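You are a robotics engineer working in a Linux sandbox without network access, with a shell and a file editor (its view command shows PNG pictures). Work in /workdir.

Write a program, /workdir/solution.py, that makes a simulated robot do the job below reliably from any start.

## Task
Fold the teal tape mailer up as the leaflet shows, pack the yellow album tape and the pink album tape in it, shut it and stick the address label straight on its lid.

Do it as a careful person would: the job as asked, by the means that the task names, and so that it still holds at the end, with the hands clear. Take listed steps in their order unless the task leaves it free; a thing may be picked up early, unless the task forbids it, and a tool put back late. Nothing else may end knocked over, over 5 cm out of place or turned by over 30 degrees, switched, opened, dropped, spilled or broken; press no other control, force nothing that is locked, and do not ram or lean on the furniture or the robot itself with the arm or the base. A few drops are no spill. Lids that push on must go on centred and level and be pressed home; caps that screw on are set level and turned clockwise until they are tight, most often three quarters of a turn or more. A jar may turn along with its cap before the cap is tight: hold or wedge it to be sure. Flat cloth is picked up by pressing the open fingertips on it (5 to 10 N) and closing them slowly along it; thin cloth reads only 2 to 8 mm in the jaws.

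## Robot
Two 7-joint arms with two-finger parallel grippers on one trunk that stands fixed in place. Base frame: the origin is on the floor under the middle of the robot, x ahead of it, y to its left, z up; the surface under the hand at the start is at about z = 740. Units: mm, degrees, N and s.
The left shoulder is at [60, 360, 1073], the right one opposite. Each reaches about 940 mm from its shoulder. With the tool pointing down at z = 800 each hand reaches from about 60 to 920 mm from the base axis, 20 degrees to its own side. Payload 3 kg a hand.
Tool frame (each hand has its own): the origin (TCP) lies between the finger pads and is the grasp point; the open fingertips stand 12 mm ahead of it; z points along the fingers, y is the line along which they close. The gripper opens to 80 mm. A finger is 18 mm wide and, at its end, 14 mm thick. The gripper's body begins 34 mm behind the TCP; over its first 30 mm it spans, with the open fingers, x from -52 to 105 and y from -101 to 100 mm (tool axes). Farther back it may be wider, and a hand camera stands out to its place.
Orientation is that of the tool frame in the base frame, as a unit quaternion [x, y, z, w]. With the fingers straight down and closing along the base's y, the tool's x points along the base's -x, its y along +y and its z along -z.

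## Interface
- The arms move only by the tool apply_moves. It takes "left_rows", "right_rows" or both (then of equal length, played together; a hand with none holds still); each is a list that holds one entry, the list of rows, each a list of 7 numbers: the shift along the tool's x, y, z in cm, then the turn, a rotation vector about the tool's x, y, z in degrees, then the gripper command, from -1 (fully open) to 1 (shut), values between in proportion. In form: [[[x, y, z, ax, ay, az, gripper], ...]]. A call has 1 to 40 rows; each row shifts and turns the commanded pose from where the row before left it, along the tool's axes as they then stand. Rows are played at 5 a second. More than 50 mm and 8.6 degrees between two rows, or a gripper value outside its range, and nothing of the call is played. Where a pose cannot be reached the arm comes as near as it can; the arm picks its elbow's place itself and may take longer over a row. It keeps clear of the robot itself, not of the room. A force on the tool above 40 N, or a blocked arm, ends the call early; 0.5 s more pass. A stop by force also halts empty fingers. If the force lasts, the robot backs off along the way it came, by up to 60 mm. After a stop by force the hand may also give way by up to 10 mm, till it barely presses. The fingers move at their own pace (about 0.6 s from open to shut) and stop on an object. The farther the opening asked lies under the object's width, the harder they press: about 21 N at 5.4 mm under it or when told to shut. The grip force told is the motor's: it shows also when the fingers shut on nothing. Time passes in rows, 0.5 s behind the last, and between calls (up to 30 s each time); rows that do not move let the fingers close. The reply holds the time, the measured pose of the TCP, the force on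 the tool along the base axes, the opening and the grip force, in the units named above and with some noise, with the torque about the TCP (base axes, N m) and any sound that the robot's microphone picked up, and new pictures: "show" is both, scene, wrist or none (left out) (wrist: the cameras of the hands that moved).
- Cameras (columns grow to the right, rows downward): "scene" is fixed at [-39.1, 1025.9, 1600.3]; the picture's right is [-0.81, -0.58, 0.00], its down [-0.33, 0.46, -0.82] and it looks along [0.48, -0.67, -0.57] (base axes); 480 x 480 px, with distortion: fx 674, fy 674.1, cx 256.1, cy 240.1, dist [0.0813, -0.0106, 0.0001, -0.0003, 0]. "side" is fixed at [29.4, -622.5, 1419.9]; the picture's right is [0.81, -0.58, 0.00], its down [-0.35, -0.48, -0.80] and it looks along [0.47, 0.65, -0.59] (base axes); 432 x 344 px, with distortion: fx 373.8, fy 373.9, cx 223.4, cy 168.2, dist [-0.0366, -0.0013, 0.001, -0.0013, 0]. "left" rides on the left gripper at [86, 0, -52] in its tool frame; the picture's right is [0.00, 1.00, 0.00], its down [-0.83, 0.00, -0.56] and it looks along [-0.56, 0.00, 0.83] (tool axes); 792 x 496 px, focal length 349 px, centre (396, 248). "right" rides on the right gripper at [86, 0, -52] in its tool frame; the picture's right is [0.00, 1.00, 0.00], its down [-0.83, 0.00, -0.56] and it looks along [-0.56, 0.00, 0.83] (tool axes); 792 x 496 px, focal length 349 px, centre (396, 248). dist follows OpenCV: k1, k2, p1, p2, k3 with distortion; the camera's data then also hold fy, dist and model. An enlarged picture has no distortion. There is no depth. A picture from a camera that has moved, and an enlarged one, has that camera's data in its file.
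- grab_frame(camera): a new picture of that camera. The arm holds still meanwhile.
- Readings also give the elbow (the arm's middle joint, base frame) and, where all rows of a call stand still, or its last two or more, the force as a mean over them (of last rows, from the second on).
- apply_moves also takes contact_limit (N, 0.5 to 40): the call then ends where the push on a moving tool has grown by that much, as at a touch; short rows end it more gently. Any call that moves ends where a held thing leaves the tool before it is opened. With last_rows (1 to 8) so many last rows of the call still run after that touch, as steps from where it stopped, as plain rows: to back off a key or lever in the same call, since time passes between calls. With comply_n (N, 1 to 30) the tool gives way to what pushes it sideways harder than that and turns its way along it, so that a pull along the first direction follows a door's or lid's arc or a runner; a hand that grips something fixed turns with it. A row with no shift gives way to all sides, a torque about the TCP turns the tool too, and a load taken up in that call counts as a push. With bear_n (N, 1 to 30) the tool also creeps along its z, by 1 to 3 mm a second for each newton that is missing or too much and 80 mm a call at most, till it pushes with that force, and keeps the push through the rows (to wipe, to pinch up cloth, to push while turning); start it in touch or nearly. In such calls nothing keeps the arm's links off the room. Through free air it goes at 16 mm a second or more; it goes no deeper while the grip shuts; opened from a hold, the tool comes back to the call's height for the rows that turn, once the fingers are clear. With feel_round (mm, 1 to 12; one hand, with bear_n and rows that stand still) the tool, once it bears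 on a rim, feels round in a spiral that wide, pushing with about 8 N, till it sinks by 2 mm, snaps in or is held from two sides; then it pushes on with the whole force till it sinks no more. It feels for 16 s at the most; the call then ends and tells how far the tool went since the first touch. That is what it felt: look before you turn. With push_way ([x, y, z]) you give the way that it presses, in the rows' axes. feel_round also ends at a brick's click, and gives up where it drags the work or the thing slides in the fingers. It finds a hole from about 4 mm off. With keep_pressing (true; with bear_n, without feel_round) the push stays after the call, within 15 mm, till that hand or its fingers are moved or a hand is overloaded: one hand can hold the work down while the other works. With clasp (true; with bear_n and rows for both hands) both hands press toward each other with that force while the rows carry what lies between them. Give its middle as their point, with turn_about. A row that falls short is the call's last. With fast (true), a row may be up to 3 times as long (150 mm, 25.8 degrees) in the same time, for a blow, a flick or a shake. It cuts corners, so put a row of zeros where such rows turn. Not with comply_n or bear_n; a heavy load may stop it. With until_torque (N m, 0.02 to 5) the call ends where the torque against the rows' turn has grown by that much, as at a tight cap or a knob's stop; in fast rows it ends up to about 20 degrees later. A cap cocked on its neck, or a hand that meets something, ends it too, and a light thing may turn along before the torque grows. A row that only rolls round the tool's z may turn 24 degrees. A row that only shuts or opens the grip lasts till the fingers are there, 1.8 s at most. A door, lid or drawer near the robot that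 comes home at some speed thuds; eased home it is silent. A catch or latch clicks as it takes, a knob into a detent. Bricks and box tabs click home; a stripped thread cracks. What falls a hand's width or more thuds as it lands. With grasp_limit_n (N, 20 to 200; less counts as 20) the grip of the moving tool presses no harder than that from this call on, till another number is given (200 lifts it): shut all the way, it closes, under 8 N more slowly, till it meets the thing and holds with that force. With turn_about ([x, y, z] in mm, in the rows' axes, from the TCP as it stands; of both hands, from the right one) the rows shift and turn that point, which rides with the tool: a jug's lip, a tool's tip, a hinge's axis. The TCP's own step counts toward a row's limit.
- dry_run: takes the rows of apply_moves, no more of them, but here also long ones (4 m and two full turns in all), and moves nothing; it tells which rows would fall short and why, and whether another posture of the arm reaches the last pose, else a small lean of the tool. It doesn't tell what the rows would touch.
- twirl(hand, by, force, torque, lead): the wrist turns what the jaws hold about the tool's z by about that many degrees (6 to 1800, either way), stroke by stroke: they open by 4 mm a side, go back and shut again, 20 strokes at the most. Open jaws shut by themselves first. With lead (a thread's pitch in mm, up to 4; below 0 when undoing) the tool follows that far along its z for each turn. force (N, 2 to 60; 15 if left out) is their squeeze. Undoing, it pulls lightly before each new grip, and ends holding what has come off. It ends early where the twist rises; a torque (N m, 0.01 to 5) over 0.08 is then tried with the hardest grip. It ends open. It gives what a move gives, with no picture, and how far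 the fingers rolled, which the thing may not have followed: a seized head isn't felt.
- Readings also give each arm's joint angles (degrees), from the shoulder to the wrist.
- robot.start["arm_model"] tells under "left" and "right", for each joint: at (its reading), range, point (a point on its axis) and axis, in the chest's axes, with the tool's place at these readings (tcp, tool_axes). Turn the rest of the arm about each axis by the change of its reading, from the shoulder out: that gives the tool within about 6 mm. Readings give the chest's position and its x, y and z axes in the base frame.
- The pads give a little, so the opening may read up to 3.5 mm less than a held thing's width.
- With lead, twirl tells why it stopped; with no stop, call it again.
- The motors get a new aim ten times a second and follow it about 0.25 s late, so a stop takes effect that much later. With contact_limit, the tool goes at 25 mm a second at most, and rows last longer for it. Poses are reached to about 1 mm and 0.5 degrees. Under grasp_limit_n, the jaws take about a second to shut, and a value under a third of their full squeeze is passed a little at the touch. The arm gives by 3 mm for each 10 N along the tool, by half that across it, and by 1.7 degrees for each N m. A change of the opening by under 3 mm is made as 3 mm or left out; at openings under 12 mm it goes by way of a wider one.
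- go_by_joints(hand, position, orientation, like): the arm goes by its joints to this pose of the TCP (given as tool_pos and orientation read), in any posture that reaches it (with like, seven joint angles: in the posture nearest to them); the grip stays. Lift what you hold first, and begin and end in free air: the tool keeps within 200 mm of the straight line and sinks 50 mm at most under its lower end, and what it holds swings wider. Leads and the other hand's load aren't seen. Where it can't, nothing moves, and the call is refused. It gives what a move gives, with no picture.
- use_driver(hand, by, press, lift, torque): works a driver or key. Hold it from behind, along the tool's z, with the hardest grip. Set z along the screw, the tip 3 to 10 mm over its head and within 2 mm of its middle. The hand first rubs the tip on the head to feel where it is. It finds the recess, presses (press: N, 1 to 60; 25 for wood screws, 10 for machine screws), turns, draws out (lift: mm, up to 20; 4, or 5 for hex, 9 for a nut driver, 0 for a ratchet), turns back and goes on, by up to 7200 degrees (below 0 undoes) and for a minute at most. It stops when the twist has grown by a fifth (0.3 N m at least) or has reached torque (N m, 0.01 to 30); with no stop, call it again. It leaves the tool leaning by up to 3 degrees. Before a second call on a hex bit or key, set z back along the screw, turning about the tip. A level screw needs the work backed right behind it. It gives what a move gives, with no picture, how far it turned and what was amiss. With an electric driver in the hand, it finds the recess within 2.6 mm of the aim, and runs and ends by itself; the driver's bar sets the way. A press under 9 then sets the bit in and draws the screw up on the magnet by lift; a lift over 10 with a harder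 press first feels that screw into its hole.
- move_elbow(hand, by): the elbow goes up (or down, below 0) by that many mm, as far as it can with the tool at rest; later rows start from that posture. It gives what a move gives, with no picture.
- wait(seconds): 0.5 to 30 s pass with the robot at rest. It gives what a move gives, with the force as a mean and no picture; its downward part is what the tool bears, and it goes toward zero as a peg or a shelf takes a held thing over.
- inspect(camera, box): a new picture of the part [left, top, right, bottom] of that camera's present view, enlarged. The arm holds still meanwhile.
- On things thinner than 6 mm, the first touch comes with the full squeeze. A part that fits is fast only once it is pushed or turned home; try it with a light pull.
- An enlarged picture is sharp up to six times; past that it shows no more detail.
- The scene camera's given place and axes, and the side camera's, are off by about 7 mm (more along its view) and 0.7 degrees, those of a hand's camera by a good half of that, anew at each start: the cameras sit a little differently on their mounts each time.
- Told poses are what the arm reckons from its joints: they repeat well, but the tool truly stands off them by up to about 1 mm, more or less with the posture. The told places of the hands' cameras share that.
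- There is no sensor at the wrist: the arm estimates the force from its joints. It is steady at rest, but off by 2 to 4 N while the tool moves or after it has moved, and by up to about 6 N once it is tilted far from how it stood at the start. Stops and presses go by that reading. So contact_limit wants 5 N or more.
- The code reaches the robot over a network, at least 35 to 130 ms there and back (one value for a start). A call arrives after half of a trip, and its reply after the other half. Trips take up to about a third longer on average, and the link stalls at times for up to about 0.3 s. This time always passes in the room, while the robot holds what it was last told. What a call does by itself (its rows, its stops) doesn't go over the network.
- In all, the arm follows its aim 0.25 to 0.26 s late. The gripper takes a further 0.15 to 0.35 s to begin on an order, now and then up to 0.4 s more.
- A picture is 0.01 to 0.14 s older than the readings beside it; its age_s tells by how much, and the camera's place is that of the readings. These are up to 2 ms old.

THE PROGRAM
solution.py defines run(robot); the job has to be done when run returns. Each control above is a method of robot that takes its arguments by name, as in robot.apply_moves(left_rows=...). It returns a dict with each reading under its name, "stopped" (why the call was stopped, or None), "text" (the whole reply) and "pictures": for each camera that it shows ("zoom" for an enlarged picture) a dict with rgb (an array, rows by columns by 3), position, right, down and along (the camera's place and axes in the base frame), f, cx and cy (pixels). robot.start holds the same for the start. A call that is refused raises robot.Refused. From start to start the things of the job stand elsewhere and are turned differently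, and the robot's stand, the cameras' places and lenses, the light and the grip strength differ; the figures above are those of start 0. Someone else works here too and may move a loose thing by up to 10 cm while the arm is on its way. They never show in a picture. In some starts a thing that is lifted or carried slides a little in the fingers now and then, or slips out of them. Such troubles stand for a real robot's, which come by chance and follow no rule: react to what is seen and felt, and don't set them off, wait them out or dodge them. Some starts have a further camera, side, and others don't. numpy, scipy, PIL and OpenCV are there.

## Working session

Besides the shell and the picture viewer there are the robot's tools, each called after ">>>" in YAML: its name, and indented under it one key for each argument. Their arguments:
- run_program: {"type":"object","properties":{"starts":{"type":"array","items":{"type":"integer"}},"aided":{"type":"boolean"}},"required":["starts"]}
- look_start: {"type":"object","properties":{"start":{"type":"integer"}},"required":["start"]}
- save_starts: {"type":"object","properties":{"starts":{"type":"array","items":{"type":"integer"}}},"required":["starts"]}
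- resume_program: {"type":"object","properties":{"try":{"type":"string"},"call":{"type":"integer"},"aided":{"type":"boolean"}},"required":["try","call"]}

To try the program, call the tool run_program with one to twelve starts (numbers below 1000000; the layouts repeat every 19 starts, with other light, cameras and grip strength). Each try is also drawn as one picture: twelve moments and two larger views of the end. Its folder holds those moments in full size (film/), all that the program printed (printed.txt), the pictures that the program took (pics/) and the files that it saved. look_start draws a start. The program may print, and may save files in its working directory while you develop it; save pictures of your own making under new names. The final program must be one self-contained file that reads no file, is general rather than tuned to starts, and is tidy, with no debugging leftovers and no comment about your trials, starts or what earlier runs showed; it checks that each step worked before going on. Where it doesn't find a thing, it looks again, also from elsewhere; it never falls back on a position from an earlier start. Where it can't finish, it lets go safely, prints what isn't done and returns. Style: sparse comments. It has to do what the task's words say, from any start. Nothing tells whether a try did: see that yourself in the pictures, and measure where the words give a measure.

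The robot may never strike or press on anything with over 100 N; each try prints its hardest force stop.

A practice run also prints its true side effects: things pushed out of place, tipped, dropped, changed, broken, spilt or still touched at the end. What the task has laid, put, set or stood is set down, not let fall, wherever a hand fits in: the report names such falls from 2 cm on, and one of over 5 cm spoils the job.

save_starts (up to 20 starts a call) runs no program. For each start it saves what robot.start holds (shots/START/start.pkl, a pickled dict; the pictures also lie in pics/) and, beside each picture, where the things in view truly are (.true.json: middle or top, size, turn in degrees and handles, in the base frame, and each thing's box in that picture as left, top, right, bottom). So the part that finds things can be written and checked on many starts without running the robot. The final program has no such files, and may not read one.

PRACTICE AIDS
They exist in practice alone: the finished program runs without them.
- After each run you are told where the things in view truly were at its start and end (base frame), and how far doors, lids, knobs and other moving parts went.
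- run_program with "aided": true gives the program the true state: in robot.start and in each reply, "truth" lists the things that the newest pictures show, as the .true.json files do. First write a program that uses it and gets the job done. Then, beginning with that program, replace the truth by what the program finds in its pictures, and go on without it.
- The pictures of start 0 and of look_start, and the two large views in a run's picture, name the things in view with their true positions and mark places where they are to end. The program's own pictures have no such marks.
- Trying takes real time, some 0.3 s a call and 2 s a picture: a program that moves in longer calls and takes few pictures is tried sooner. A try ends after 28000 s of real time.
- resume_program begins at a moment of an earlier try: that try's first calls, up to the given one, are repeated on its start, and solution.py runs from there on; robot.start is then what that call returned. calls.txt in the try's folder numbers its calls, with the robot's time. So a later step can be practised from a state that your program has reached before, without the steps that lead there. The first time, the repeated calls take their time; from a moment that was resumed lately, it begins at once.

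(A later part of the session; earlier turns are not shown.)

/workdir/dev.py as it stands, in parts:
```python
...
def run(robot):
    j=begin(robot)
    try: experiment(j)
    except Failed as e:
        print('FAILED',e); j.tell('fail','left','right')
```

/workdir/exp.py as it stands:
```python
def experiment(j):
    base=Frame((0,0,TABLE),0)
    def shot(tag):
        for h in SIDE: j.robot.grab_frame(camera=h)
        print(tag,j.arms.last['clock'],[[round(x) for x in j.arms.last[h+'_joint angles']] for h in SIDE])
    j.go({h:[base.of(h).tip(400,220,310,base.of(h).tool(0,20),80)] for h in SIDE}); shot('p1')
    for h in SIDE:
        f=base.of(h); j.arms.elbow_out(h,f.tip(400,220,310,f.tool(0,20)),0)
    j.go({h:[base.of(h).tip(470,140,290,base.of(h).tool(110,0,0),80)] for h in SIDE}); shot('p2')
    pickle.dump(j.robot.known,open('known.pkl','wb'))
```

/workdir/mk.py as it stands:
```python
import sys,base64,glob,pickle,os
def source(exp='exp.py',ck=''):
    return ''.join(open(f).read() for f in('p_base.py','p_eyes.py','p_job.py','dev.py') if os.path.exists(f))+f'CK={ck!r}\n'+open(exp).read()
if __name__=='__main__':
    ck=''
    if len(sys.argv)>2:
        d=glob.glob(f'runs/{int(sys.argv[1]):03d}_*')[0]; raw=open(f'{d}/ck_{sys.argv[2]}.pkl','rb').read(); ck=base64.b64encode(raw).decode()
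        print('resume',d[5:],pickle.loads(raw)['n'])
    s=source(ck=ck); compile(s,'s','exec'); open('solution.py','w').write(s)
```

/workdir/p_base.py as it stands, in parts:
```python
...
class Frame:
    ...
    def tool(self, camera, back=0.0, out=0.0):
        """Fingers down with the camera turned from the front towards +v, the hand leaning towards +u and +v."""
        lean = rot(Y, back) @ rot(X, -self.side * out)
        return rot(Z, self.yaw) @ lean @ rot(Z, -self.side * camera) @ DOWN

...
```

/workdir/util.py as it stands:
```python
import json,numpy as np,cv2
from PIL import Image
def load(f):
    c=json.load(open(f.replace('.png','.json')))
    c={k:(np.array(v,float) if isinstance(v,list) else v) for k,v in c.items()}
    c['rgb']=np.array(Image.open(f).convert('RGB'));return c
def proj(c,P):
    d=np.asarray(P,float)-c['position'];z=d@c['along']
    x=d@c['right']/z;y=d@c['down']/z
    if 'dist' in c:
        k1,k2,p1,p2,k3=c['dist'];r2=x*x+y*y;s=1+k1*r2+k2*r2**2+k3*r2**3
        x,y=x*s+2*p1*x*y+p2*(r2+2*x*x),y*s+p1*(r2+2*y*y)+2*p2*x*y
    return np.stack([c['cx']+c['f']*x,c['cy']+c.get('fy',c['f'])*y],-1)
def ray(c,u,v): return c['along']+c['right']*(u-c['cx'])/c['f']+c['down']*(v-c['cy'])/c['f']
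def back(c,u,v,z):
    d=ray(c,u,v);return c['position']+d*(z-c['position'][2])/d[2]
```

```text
truly, parts that move: teal tape mailer left lid wing turns from 90 (shut) to 0 (open) degrees: 0 at the start, 0 to 0 on the way, 0 at the end; teal tape mailer left back ear turns from 90 (shut) to 0 (open) degrees: 0 at the start, 0 to 0 on the way, 0 at the end; teal tape mailer left inner wall turns from 90 (shut) to 0 (open) degrees: 0 at the start, 0 to 0 on the way, 0 at the end; teal tape mailer left wall top turns from 90 (shut) to 0 (open) degrees: 0 at the start, 0 to 0 on the way, 0 at the end; teal tape mailer left outer wall turns from 90 (shut) to 0 (open) degrees: -0 at the start, -0 to -0 on the way, -0 at the end; teal tape mailer right inner wall turns from 90 (shut) to 0 (open) degrees: 0 at the start, 0 to 0 on the way, 0 at the end; teal tape mailer lid turns from 90 (shut) to 0 (open) degrees: -0 at the start, -0 to -0 on the way, -0 at the end; teal tape mailer left front ear turns from 90 (shut) to 0 (open) degrees: -0 at the start, -0 to -0 on the way, -0 at the end
p1 1.8 [[11, -19, 7, 137, 8, 80, 15], [12, -18, 6, 137, 8, 80, 15]]
p2 14.9 [[-56, 82, 112, 130, -69, 101, -32], [-56, 80, 111, 130, -69, 100, -33]]

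start 31: the program ran to its end; ended at 15 s after 8 calls; force stops 0; side effects: none; picture: runs/070_start31/film.png
truly, at the start (base frame, mm): teal tape mailer middle [551.0, 123.0, 741.0], turned -100.0 degrees; yellow album tape middle [571.0, -224.0, 783.0], turned -109.0 degrees; teal tape mailer inside top [554.0, 123.0, 743.0], turned -100.0 degrees; pink album tape middle [637.0, -247.0, 783.0], turned -109.0 degrees; address label middle [545.0, 454.0, 815.0], turned -82.0 degrees; teal tape mailer right inner wall middle [518.0, -60.0, 741.0], turned to 0.0 degrees (shut 90.0, open 0.0); tape holder middle [604.0, -236.0, 751.0], turned -109.0 degrees; teal tape mailer right wall top middle [524.0, -27.0, 741.0], turned to 0.0 degrees (shut 90.0, open 0.0); label feeder middle [583.0, 459.0, 777.0], turned -82.0 degrees; teal tape mailer right outer wall middle [530.0, 6.0, 741.0], turned to -0.0 degrees (shut 90.0, open 0.0); teal tape mailer left inner wall middle [583.0, 307.0, 741.0], turned to 0.0 degrees (shut 90.0, open 0.0); teal tape mailer left wall top middle [577.0, 274.0, 741.0], turned to 0.0 degrees (shut 90.0, open 0.0); teal tape mailer right back ear middle [615.0, 0.0, 741.0], turned to 0.0 degrees (shut 90.0, open 0.0); teal tape mailer left outer wall middle [571.0, 240.0, 741.0], turned to -0.0 degrees (shut 90.0, open 0.0); teal tape mailer right front ear middle [447.0, 30.0, 741.0], turned to -0.0 degrees (shut 90.0, open 0.0); teal tape mailer left front ear middle [486.0, 247.0, 741.0], turned to -0.0 degrees (shut 90.0, open 0.0)
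truly, at the end (base frame, mm): teal tape mailer middle [551.0, 123.0, 741.0], turned -100.0 degrees; yellow album tape middle [571.0, -224.0, 783.0], turned -109.0 degrees; teal tape mailer inside top [554.0, 123.0, 743.0], turned -100.0 degrees; pink album tape middle [637.0, -247.0, 783.0], turned -109.0 degrees; address label middle [545.0, 454.0, 815.0], turned -82.0 degrees; teal tape mailer front wall middle [465.0, 139.0, 741.0], turned to 0.0 degrees (shut 90.0, open 0.0); teal tape mailer right inner wall middle [518.0, -60.0, 741.0], turned to 0.0 degrees (shut 90.0, open 0.0); teal tape mailer left front ear middle [486.0, 247.0, 741.0], turned to -0.0 degrees (shut 90.0, open 0.0); teal tape mailer right front ear middle [447.0, 30.0, 741.0], turned to -0.0 degrees (shut 90.0, open 0.0); teal tape mailer right wall top middle [524.0, -27.0, 741.0], turned to 0.0 degrees (shut 90.0, open 0.0); teal tape mailer left outer wall middle [571.0, 240.0, 741.0], turned to -0.0 degrees (shut 90.0, open 0.0); teal tape mailer right outer wall middle [530.0, 6.0, 741.0], turned to -0.0 degrees (shut 90.0, open 0.0); tape holder middle [604.0, -236.0, 751.0], turned -109.0 degrees; teal tape mailer back wall middle [636.0, 108.0, 741.0], turned to -0.0 degrees (shut 90.0, open 0.0); teal tape mailer left wall top middle [577.0, 274.0, 741.0], turned to 0.0 degrees (shut 90.0, open 0.0); teal tape mailer left back ear middle [654.0, 216.0, 741.0], turned to 0.0 degrees (shut 90.0, open 0.0)
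truly, parts that move: teal tape mailer right inner wall turns from 90 (shut) to 0 (open) degrees: 0 at the start, 0 to 0 on the way, 0 at the end; teal tape mailer right wall top turns from 90 (shut) to 0 (open) degrees: 0 at the start, 0 to 0 on the way, 0 at the end; teal tape mailer right outer wall turns from 90 (shut) to 0 (open) degrees: -0 at the start, -0 to -0 on the way, -0 at the end; teal tape mailer left inner wall turns from 90 (shut) to 0 (open) degrees: 0 at the start, 0 to 0 on the way, 0 at the end; teal tape mailer left wall top turns from 90 (shut) to 0 (open) degrees: 0 at the start, 0 to 0 on the way, 0 at the end; teal tape mailer right back ear turns from 90 (shut) to 0 (open) degrees: 0 at the start, 0 to 0 on the way, 0 at the end; teal tape mailer left outer wall turns from 90 (shut) to 0 (open) degrees: -0 at the start, -0 to -0 on the way, -0 at the end; teal tape mailer right front ear turns from 90 (shut) to 0 (open) degrees: -0 at the start, -0 to -0 on the way, -0 at the end
p1 1.6 [[10, -19, 8, 138, 8, 80, 15], [18, -18, 1, 137, 7, 80, 16]]
p2 14.7 [[-56, 81, 112, 130, -69, 100, -33], [-56, 81, 112, 130, -69, 100, -33]]
```

```bash
cd /workdir; ls -d runs/07* runs/08*; ls -la --time-style=full-iso runs/07*/printed.txt runs/08*/printed.txt; ls runs/070*/ runs/070*/pics
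```

```text
runs/070_start20
runs/070_start21
runs/070_start22
runs/070_start23
runs/070_start24
runs/070_start25
runs/070_start26
runs/070_start27
runs/070_start28
runs/070_start29
runs/070_start30
runs/070_start31
-rw-r--r-- 1 agent agent 149 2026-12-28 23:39:47.290882485 +0000 runs/070_start20/printed.txt
-rw-r--r-- 1 agent agent 149 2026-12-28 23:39:58.566881979 +0000 runs/070_start21/printed.txt
-rw-r--r-- 1 agent agent 149 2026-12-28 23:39:32.294883158 +0000 runs/070_start22/printed.txt
-rw-r--r-- 1 agent agent 150 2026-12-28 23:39:47.642882469 +0000 runs/070_start23/printed.txt
-rw-r--r-- 1 agent agent 149 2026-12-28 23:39:44.622882605 +0000 runs/070_start24/printed.txt
-rw-r--r-- 1 agent agent 149 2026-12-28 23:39:59.826881922 +0000 runs/070_start25/printed.txt
-rw-r--r-- 1 agent agent 149 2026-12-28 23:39:32.430064652 +0000 runs/070_start26/printed.txt
-rw-r--r-- 1 agent agent 149 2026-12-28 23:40:00.018881913 +0000 runs/070_start27/printed.txt
-rw-r--r-- 1 agent agent 150 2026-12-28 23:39:45.454882567 +0000 runs/070_start28/printed.txt
-rw-r--r-- 1 agent agent 149 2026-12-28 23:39:32.422883153 +0000 runs/070_start29/printed.txt
-rw-r--r-- 1 agent agent 149 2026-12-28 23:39:58.806881968 +0000 runs/070_start30/printed.txt
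-rw-r--r-- 1 agent agent 149 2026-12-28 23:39:32.114883167 +0000 runs/070_start31/printed.txt
runs/070_start20/:
calls.txt
film
film.png
known.pkl
pics
printed.txt
solution.py

runs/070_start20/pics:
000_left.json
000_left.png
000_right.json
000_right.png
000_scene.json
000_scene.png
000_side.json
000_side.png
002_left.json
002_left.png
003_right.json
003_right.png
009_left.json
009_left.png
010_right.json
010_right.png

runs/070_start21/:
calls.txt
film
film.png
known.pkl
pics
printed.txt
solution.py

runs/070_start21/pics:
000_left.json
000_left.png
000_right.json
000_right.png
000_scene.json
000_scene.png
000_side.json
000_side.png
002_left.json
002_left.png
003_right.json
003_right.png
009_left.json
009_left.png
010_right.json
010_right.png

runs/070_start22/:
calls.txt
film
film.png
known.pkl
pics
printed.txt
solution.py

runs/070_start22/pics:
000_left.json
000_left.png
000_right.json
000_right.png
000_scene.json
000_scene.png
000_side.json
000_side.png
002_left.json
002_left.png
003_right.json
003_right.png
009_left.json
009_left.png
010_right.json
010_right.png

runs/070_start23/:
calls.txt
film
film.png
known.pkl
pics
printed.txt
solution.py

runs/070_start23/pics:
000_left.json
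000_left.png
000_right.json
000_right.png
000_scene.json
000_scene.png
000_side.json
000_side.png
002_left.json
002_left.png
003_right.json
003_right.png
009_left.json
009_left.png
010_right.json
010_right.png

runs/070_start24/:
calls.txt
film
film.png
known.pkl
pics
printed.txt
solution.py

runs/070_start24/pics:
000_left.json
000_left.png
000_right.json
000_right.png
000_scene.json
000_scene.png
000_side.json
000_side.png
002_left.json
002_left.png
003_right.json
003_right.png
009_left.json
009_left.png
010_right.json
010_right.png

runs/070_start25/:
calls.txt
film
film.png
known.pkl
pics
printed.txt
solution.py

runs/070_start25/pics:
000_left.json
000_left.png
000_right.json
000_right.png
000_scene.json
000_scene.png
000_side.json
000_side.png
002_left.json
002_left.png
003_right.json
003_right.png
009_left.json
009_left.png
010_right.json
010_right.png

runs/070_start26/:
calls.txt
film
film.png
known.pkl
pics
printed.txt
solution.py

runs/070_start26/pics:
000_left.json
000_left.png
000_right.json
000_right.png
000_scene.json
000_scene.png
000_side.json
000_side.png
002_left.json
002_left.png
003_right.json
003_right.png
009_left.json
009_left.png
010_right.json
010_right.png

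runs/070_start27/:
calls.txt
film
film.png
known.pkl
pics
printed.txt
solution.py

runs/070_start27/pics:
000_left.json
000_left.png
000_right.json
000_right.png
000_scene.json
000_scene.png
000_side.json
000_side.png
002_left.json
002_left.png
003_right.json
003_right.png
009_left.json
009_left.png
010_right.json
010_right.png

runs/070_start28/:
calls.txt
film
film.png
known.pkl
pics
printed.txt
solution.py

runs/070_start28/pics:
000_left.json
000_left.png
000_right.json
000_right.png
000_scene.json
000_scene.png
000_side.json
000_side.png
002_left.json
002_left.png
003_right.json
003_right.png
009_left.json
009_left.png
010_right.json
010_right.png

runs/070_start29/:
calls.txt
film
film.png
known.pkl
pics
printed.txt
solution.py

runs/070_start29/pics:
000_left.json
000_left.png
000_right.json
000_right.png
000_scene.json
000_scene.png
000_side.json
000_side.png
002_left.json
002_left.png
003_right.json
003_right.png
009_left.json
009_left.png
010_right.json
010_right.png

runs/070_start30/:
calls.txt
film
film.png
known.pkl
pics
printed.txt
solution.py

runs/070_start30/pics:
000_left.json
000_left.png
000_right.json
000_right.png
000_scene.json
000_scene.png
000_side.json
000_side.png
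002_left.json
002_left.png
003_right.json
003_right.png
009_left.json
009_left.png
010_right.json
010_right.png

runs/070_start31/:
calls.txt
film
film.png
known.pkl
pics
printed.txt
solution.py

runs/070_start31/pics:
000_left.json
000_left.png
000_right.json
000_right.png
000_scene.json
000_scene.png
000_side.json
000_side.png
002_left.json
002_left.png
003_right.json
003_right.png
009_left.json
009_left.png
010_right.json
010_right.pngls: cannot access 'runs/08*': No such file or directory
ls: cannot access 'runs/08*/printed.txt': No such file or directory
```

```bash
cd /workdir
cat mont.py; python3 mont.py v/a.png 4 480 runs/070_start2[0-3]/pics/0{02_left,03_right,09_left,10_right}.png 2>&1 | tail -1; python3 - <<'EOF'
import subprocess
f=[f'runs/070_start{s}/pics/{n}.png' for s in (20,24,25,28) for n in ('002_left','003_right','009_left','010_right')]
subprocess.run(['python3','mont.py','v/a.png','4','480']+f)
EOF
```

```text
import sys
from PIL import Image, ImageDraw
def mont(files,out,cols,w):
    ims=[Image.open(f).convert('RGB') for f in files]
    ims=[i.resize((w,int(i.height*w/i.width)),Image.LANCZOS) for i in ims]
    h=max(i.height for i in ims)
    rows=(len(ims)+cols-1)//cols
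    M=Image.new('RGB',(cols*w,rows*h))
    d=ImageDraw.Draw(M)
    for k,i in enumerate(ims):
        M.paste(i,((k%cols)*w,(k//cols)*h))
        d.text(((k%cols)*w+3,(k//cols)*h+3),files[k][-34:],fill=(255,255,0))
    M.save(out)
if __name__=='__main__':
    mont(sys.argv[4:],sys.argv[1],int(sys.argv[2]),int(sys.argv[3]))
```

View /workdir/v/a.png

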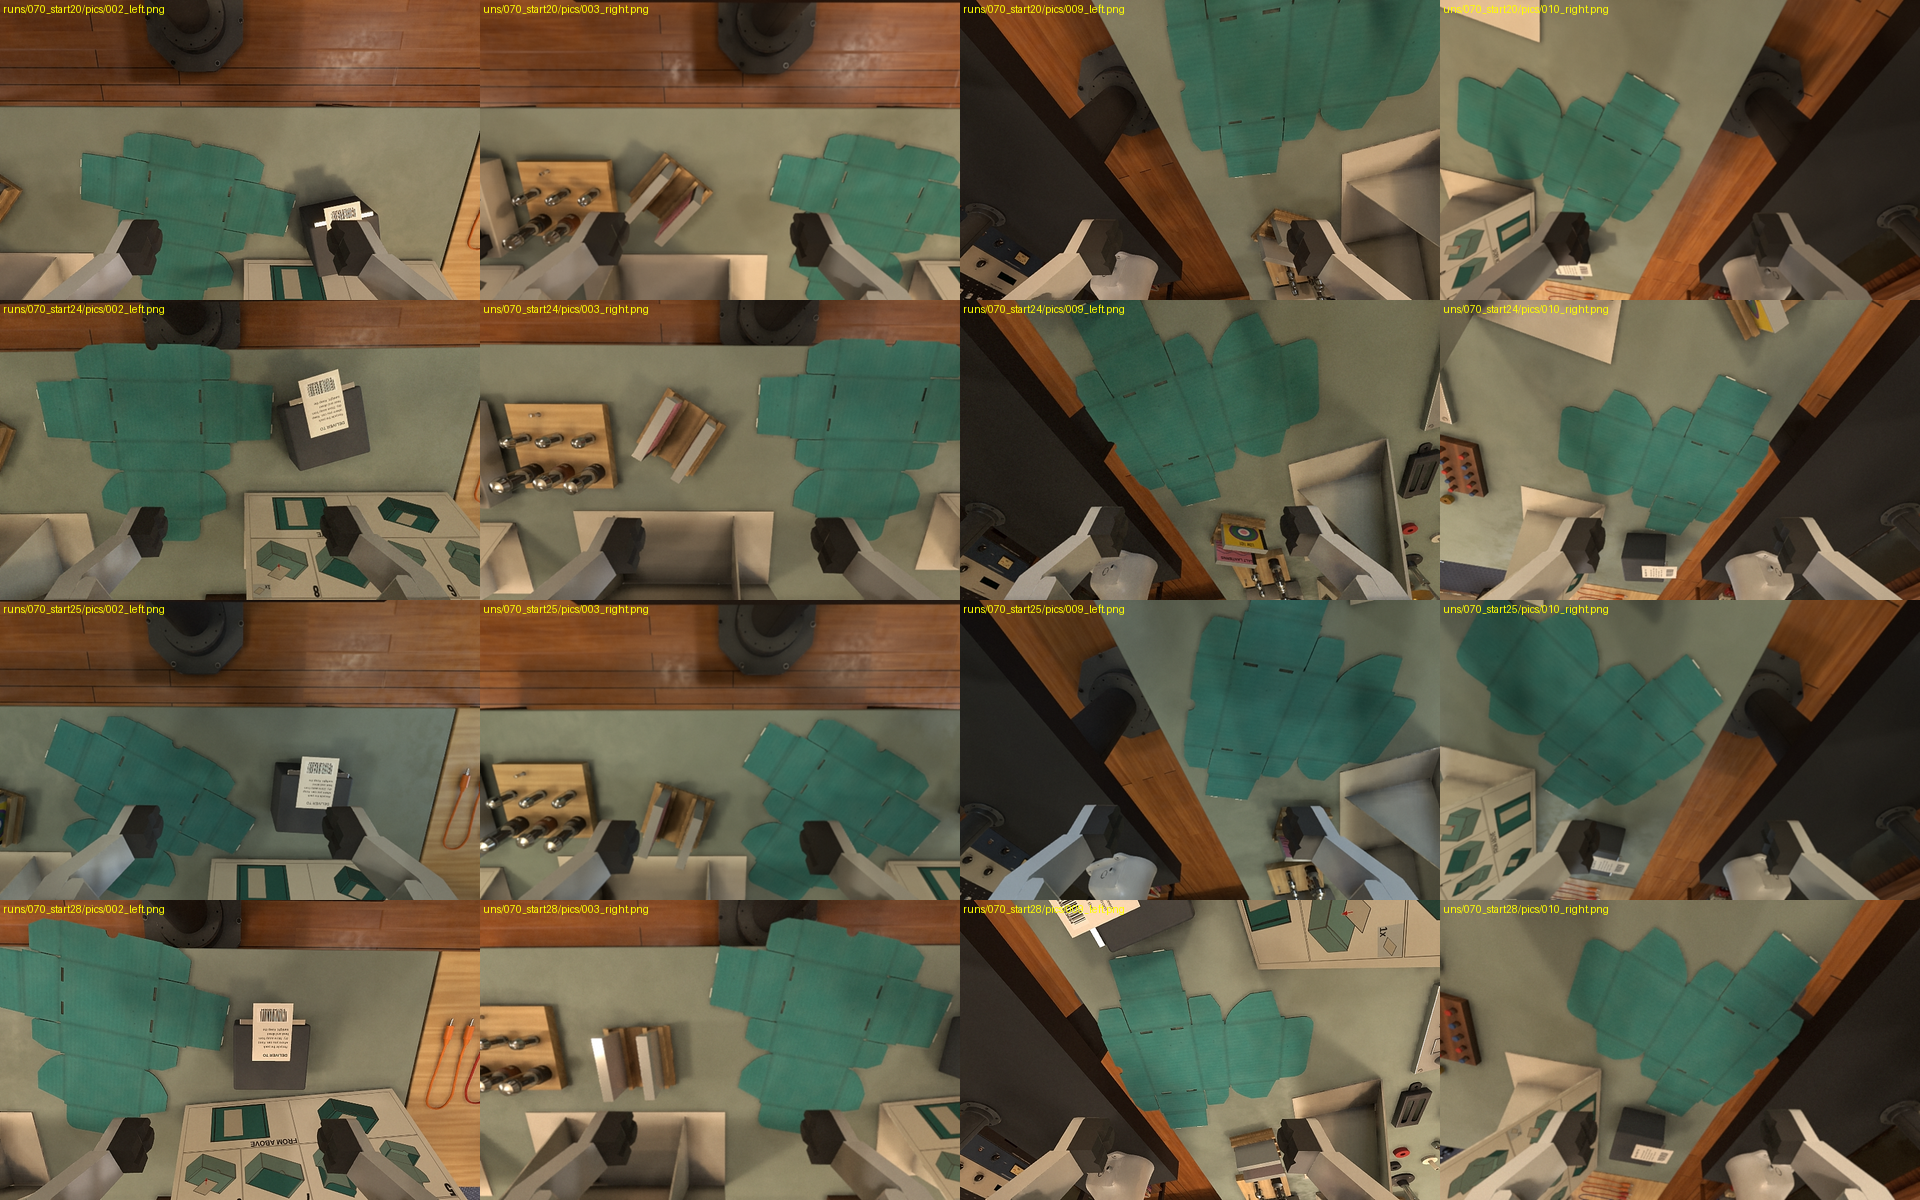

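```bash
cd /workdir && cat > ortho.py <<'EOF'
import numpy as np,cv2
from util import *
def ortho(c,x0=150,x1=950,y0=-650,y1=650,step=2.5,z=740):
    xs,ys=np.meshgrid(np.arange(x1,x0,-step),np.arange(y1,y0,-step),indexing='ij')
    P=np.stack([xs,ys,0*xs+z],-1);uv=proj(c,P).astype(np.float32);uv[(P-c['position'])@c['along']<10]=-9
    return cv2.remap(c['rgb'],uv[...,0]-.5,uv[...,1]-.5,cv2.INTER_LINEAR)
if __name__=='__main__':
    o=[]
    for s in (0,12,13,14,16,18):
        L,Rr=(ortho(load(f'shots/{s}/pics/000_{h}.png')) for h in('left','right'))
        im=np.concatenate([L[:,:260],Rr[:,260:]],1).copy()
        for x in range(200,950,100): cv2.putText(im,str(x),(245,int((950-x)/2.5)+4),0,.35,(255,255,0)); im[int((950-x)/2.5),::4]=255
        for y in range(-600,650,100): im[::4,int((650-y)/2.5)]=255
        cv2.putText(im,str(s),(5,20),0,.7,(255,255,0));o.append(im)
    cv2.imwrite('v/a.png',np.concatenate([np.concatenate(o[:3],1),np.concatenate(o[3:],1)])[...,::-1])
EOF
python3 ortho.py; python3 - <<'EOF'
import pickle
for s in range(20,32):
    k=pickle.load(open(f'/workdir/runs/070_start{s}/known.pkl','rb')); print(s-19,[(n[:5],t['centre'][:2],t['yaw']) for n,t in k.items() if 'leaflet' in n])
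EOF
```

```text
1 [('picku', [776.0, -320.0], 90.0)]
2 [('maile', [711.0, 331.0], -90.0)]
3 [('maile', [650.0, 381.0], -89.0), ('picku', [676.0, -370.0], 90.0)]
4 [('picku', [726.0, -420.0], 90.0), ('maile', [713.0, 335.0], -86.0)]
5 [('picku', [676.0, -320.0], 90.0), ('maile', [633.0, 435.0], -90.0)]
6 [('picku', [776.0, -370.0], 90.0)]
7 [('maile', [797.0, 268.0], -86.0)]
8 [('picku', [726.0, -370.0], 90.0)]
9 [('picku', [676.0, -420.0], 90.0), ('maile', [635.0, 331.0], -84.0)]
10 [('maile', [808.0, 342.0], -90.0)]
11 [('maile', [726.0, 430.0], -91.0), ('picku', [726.0, -320.0], 90.0)]
12 []
```

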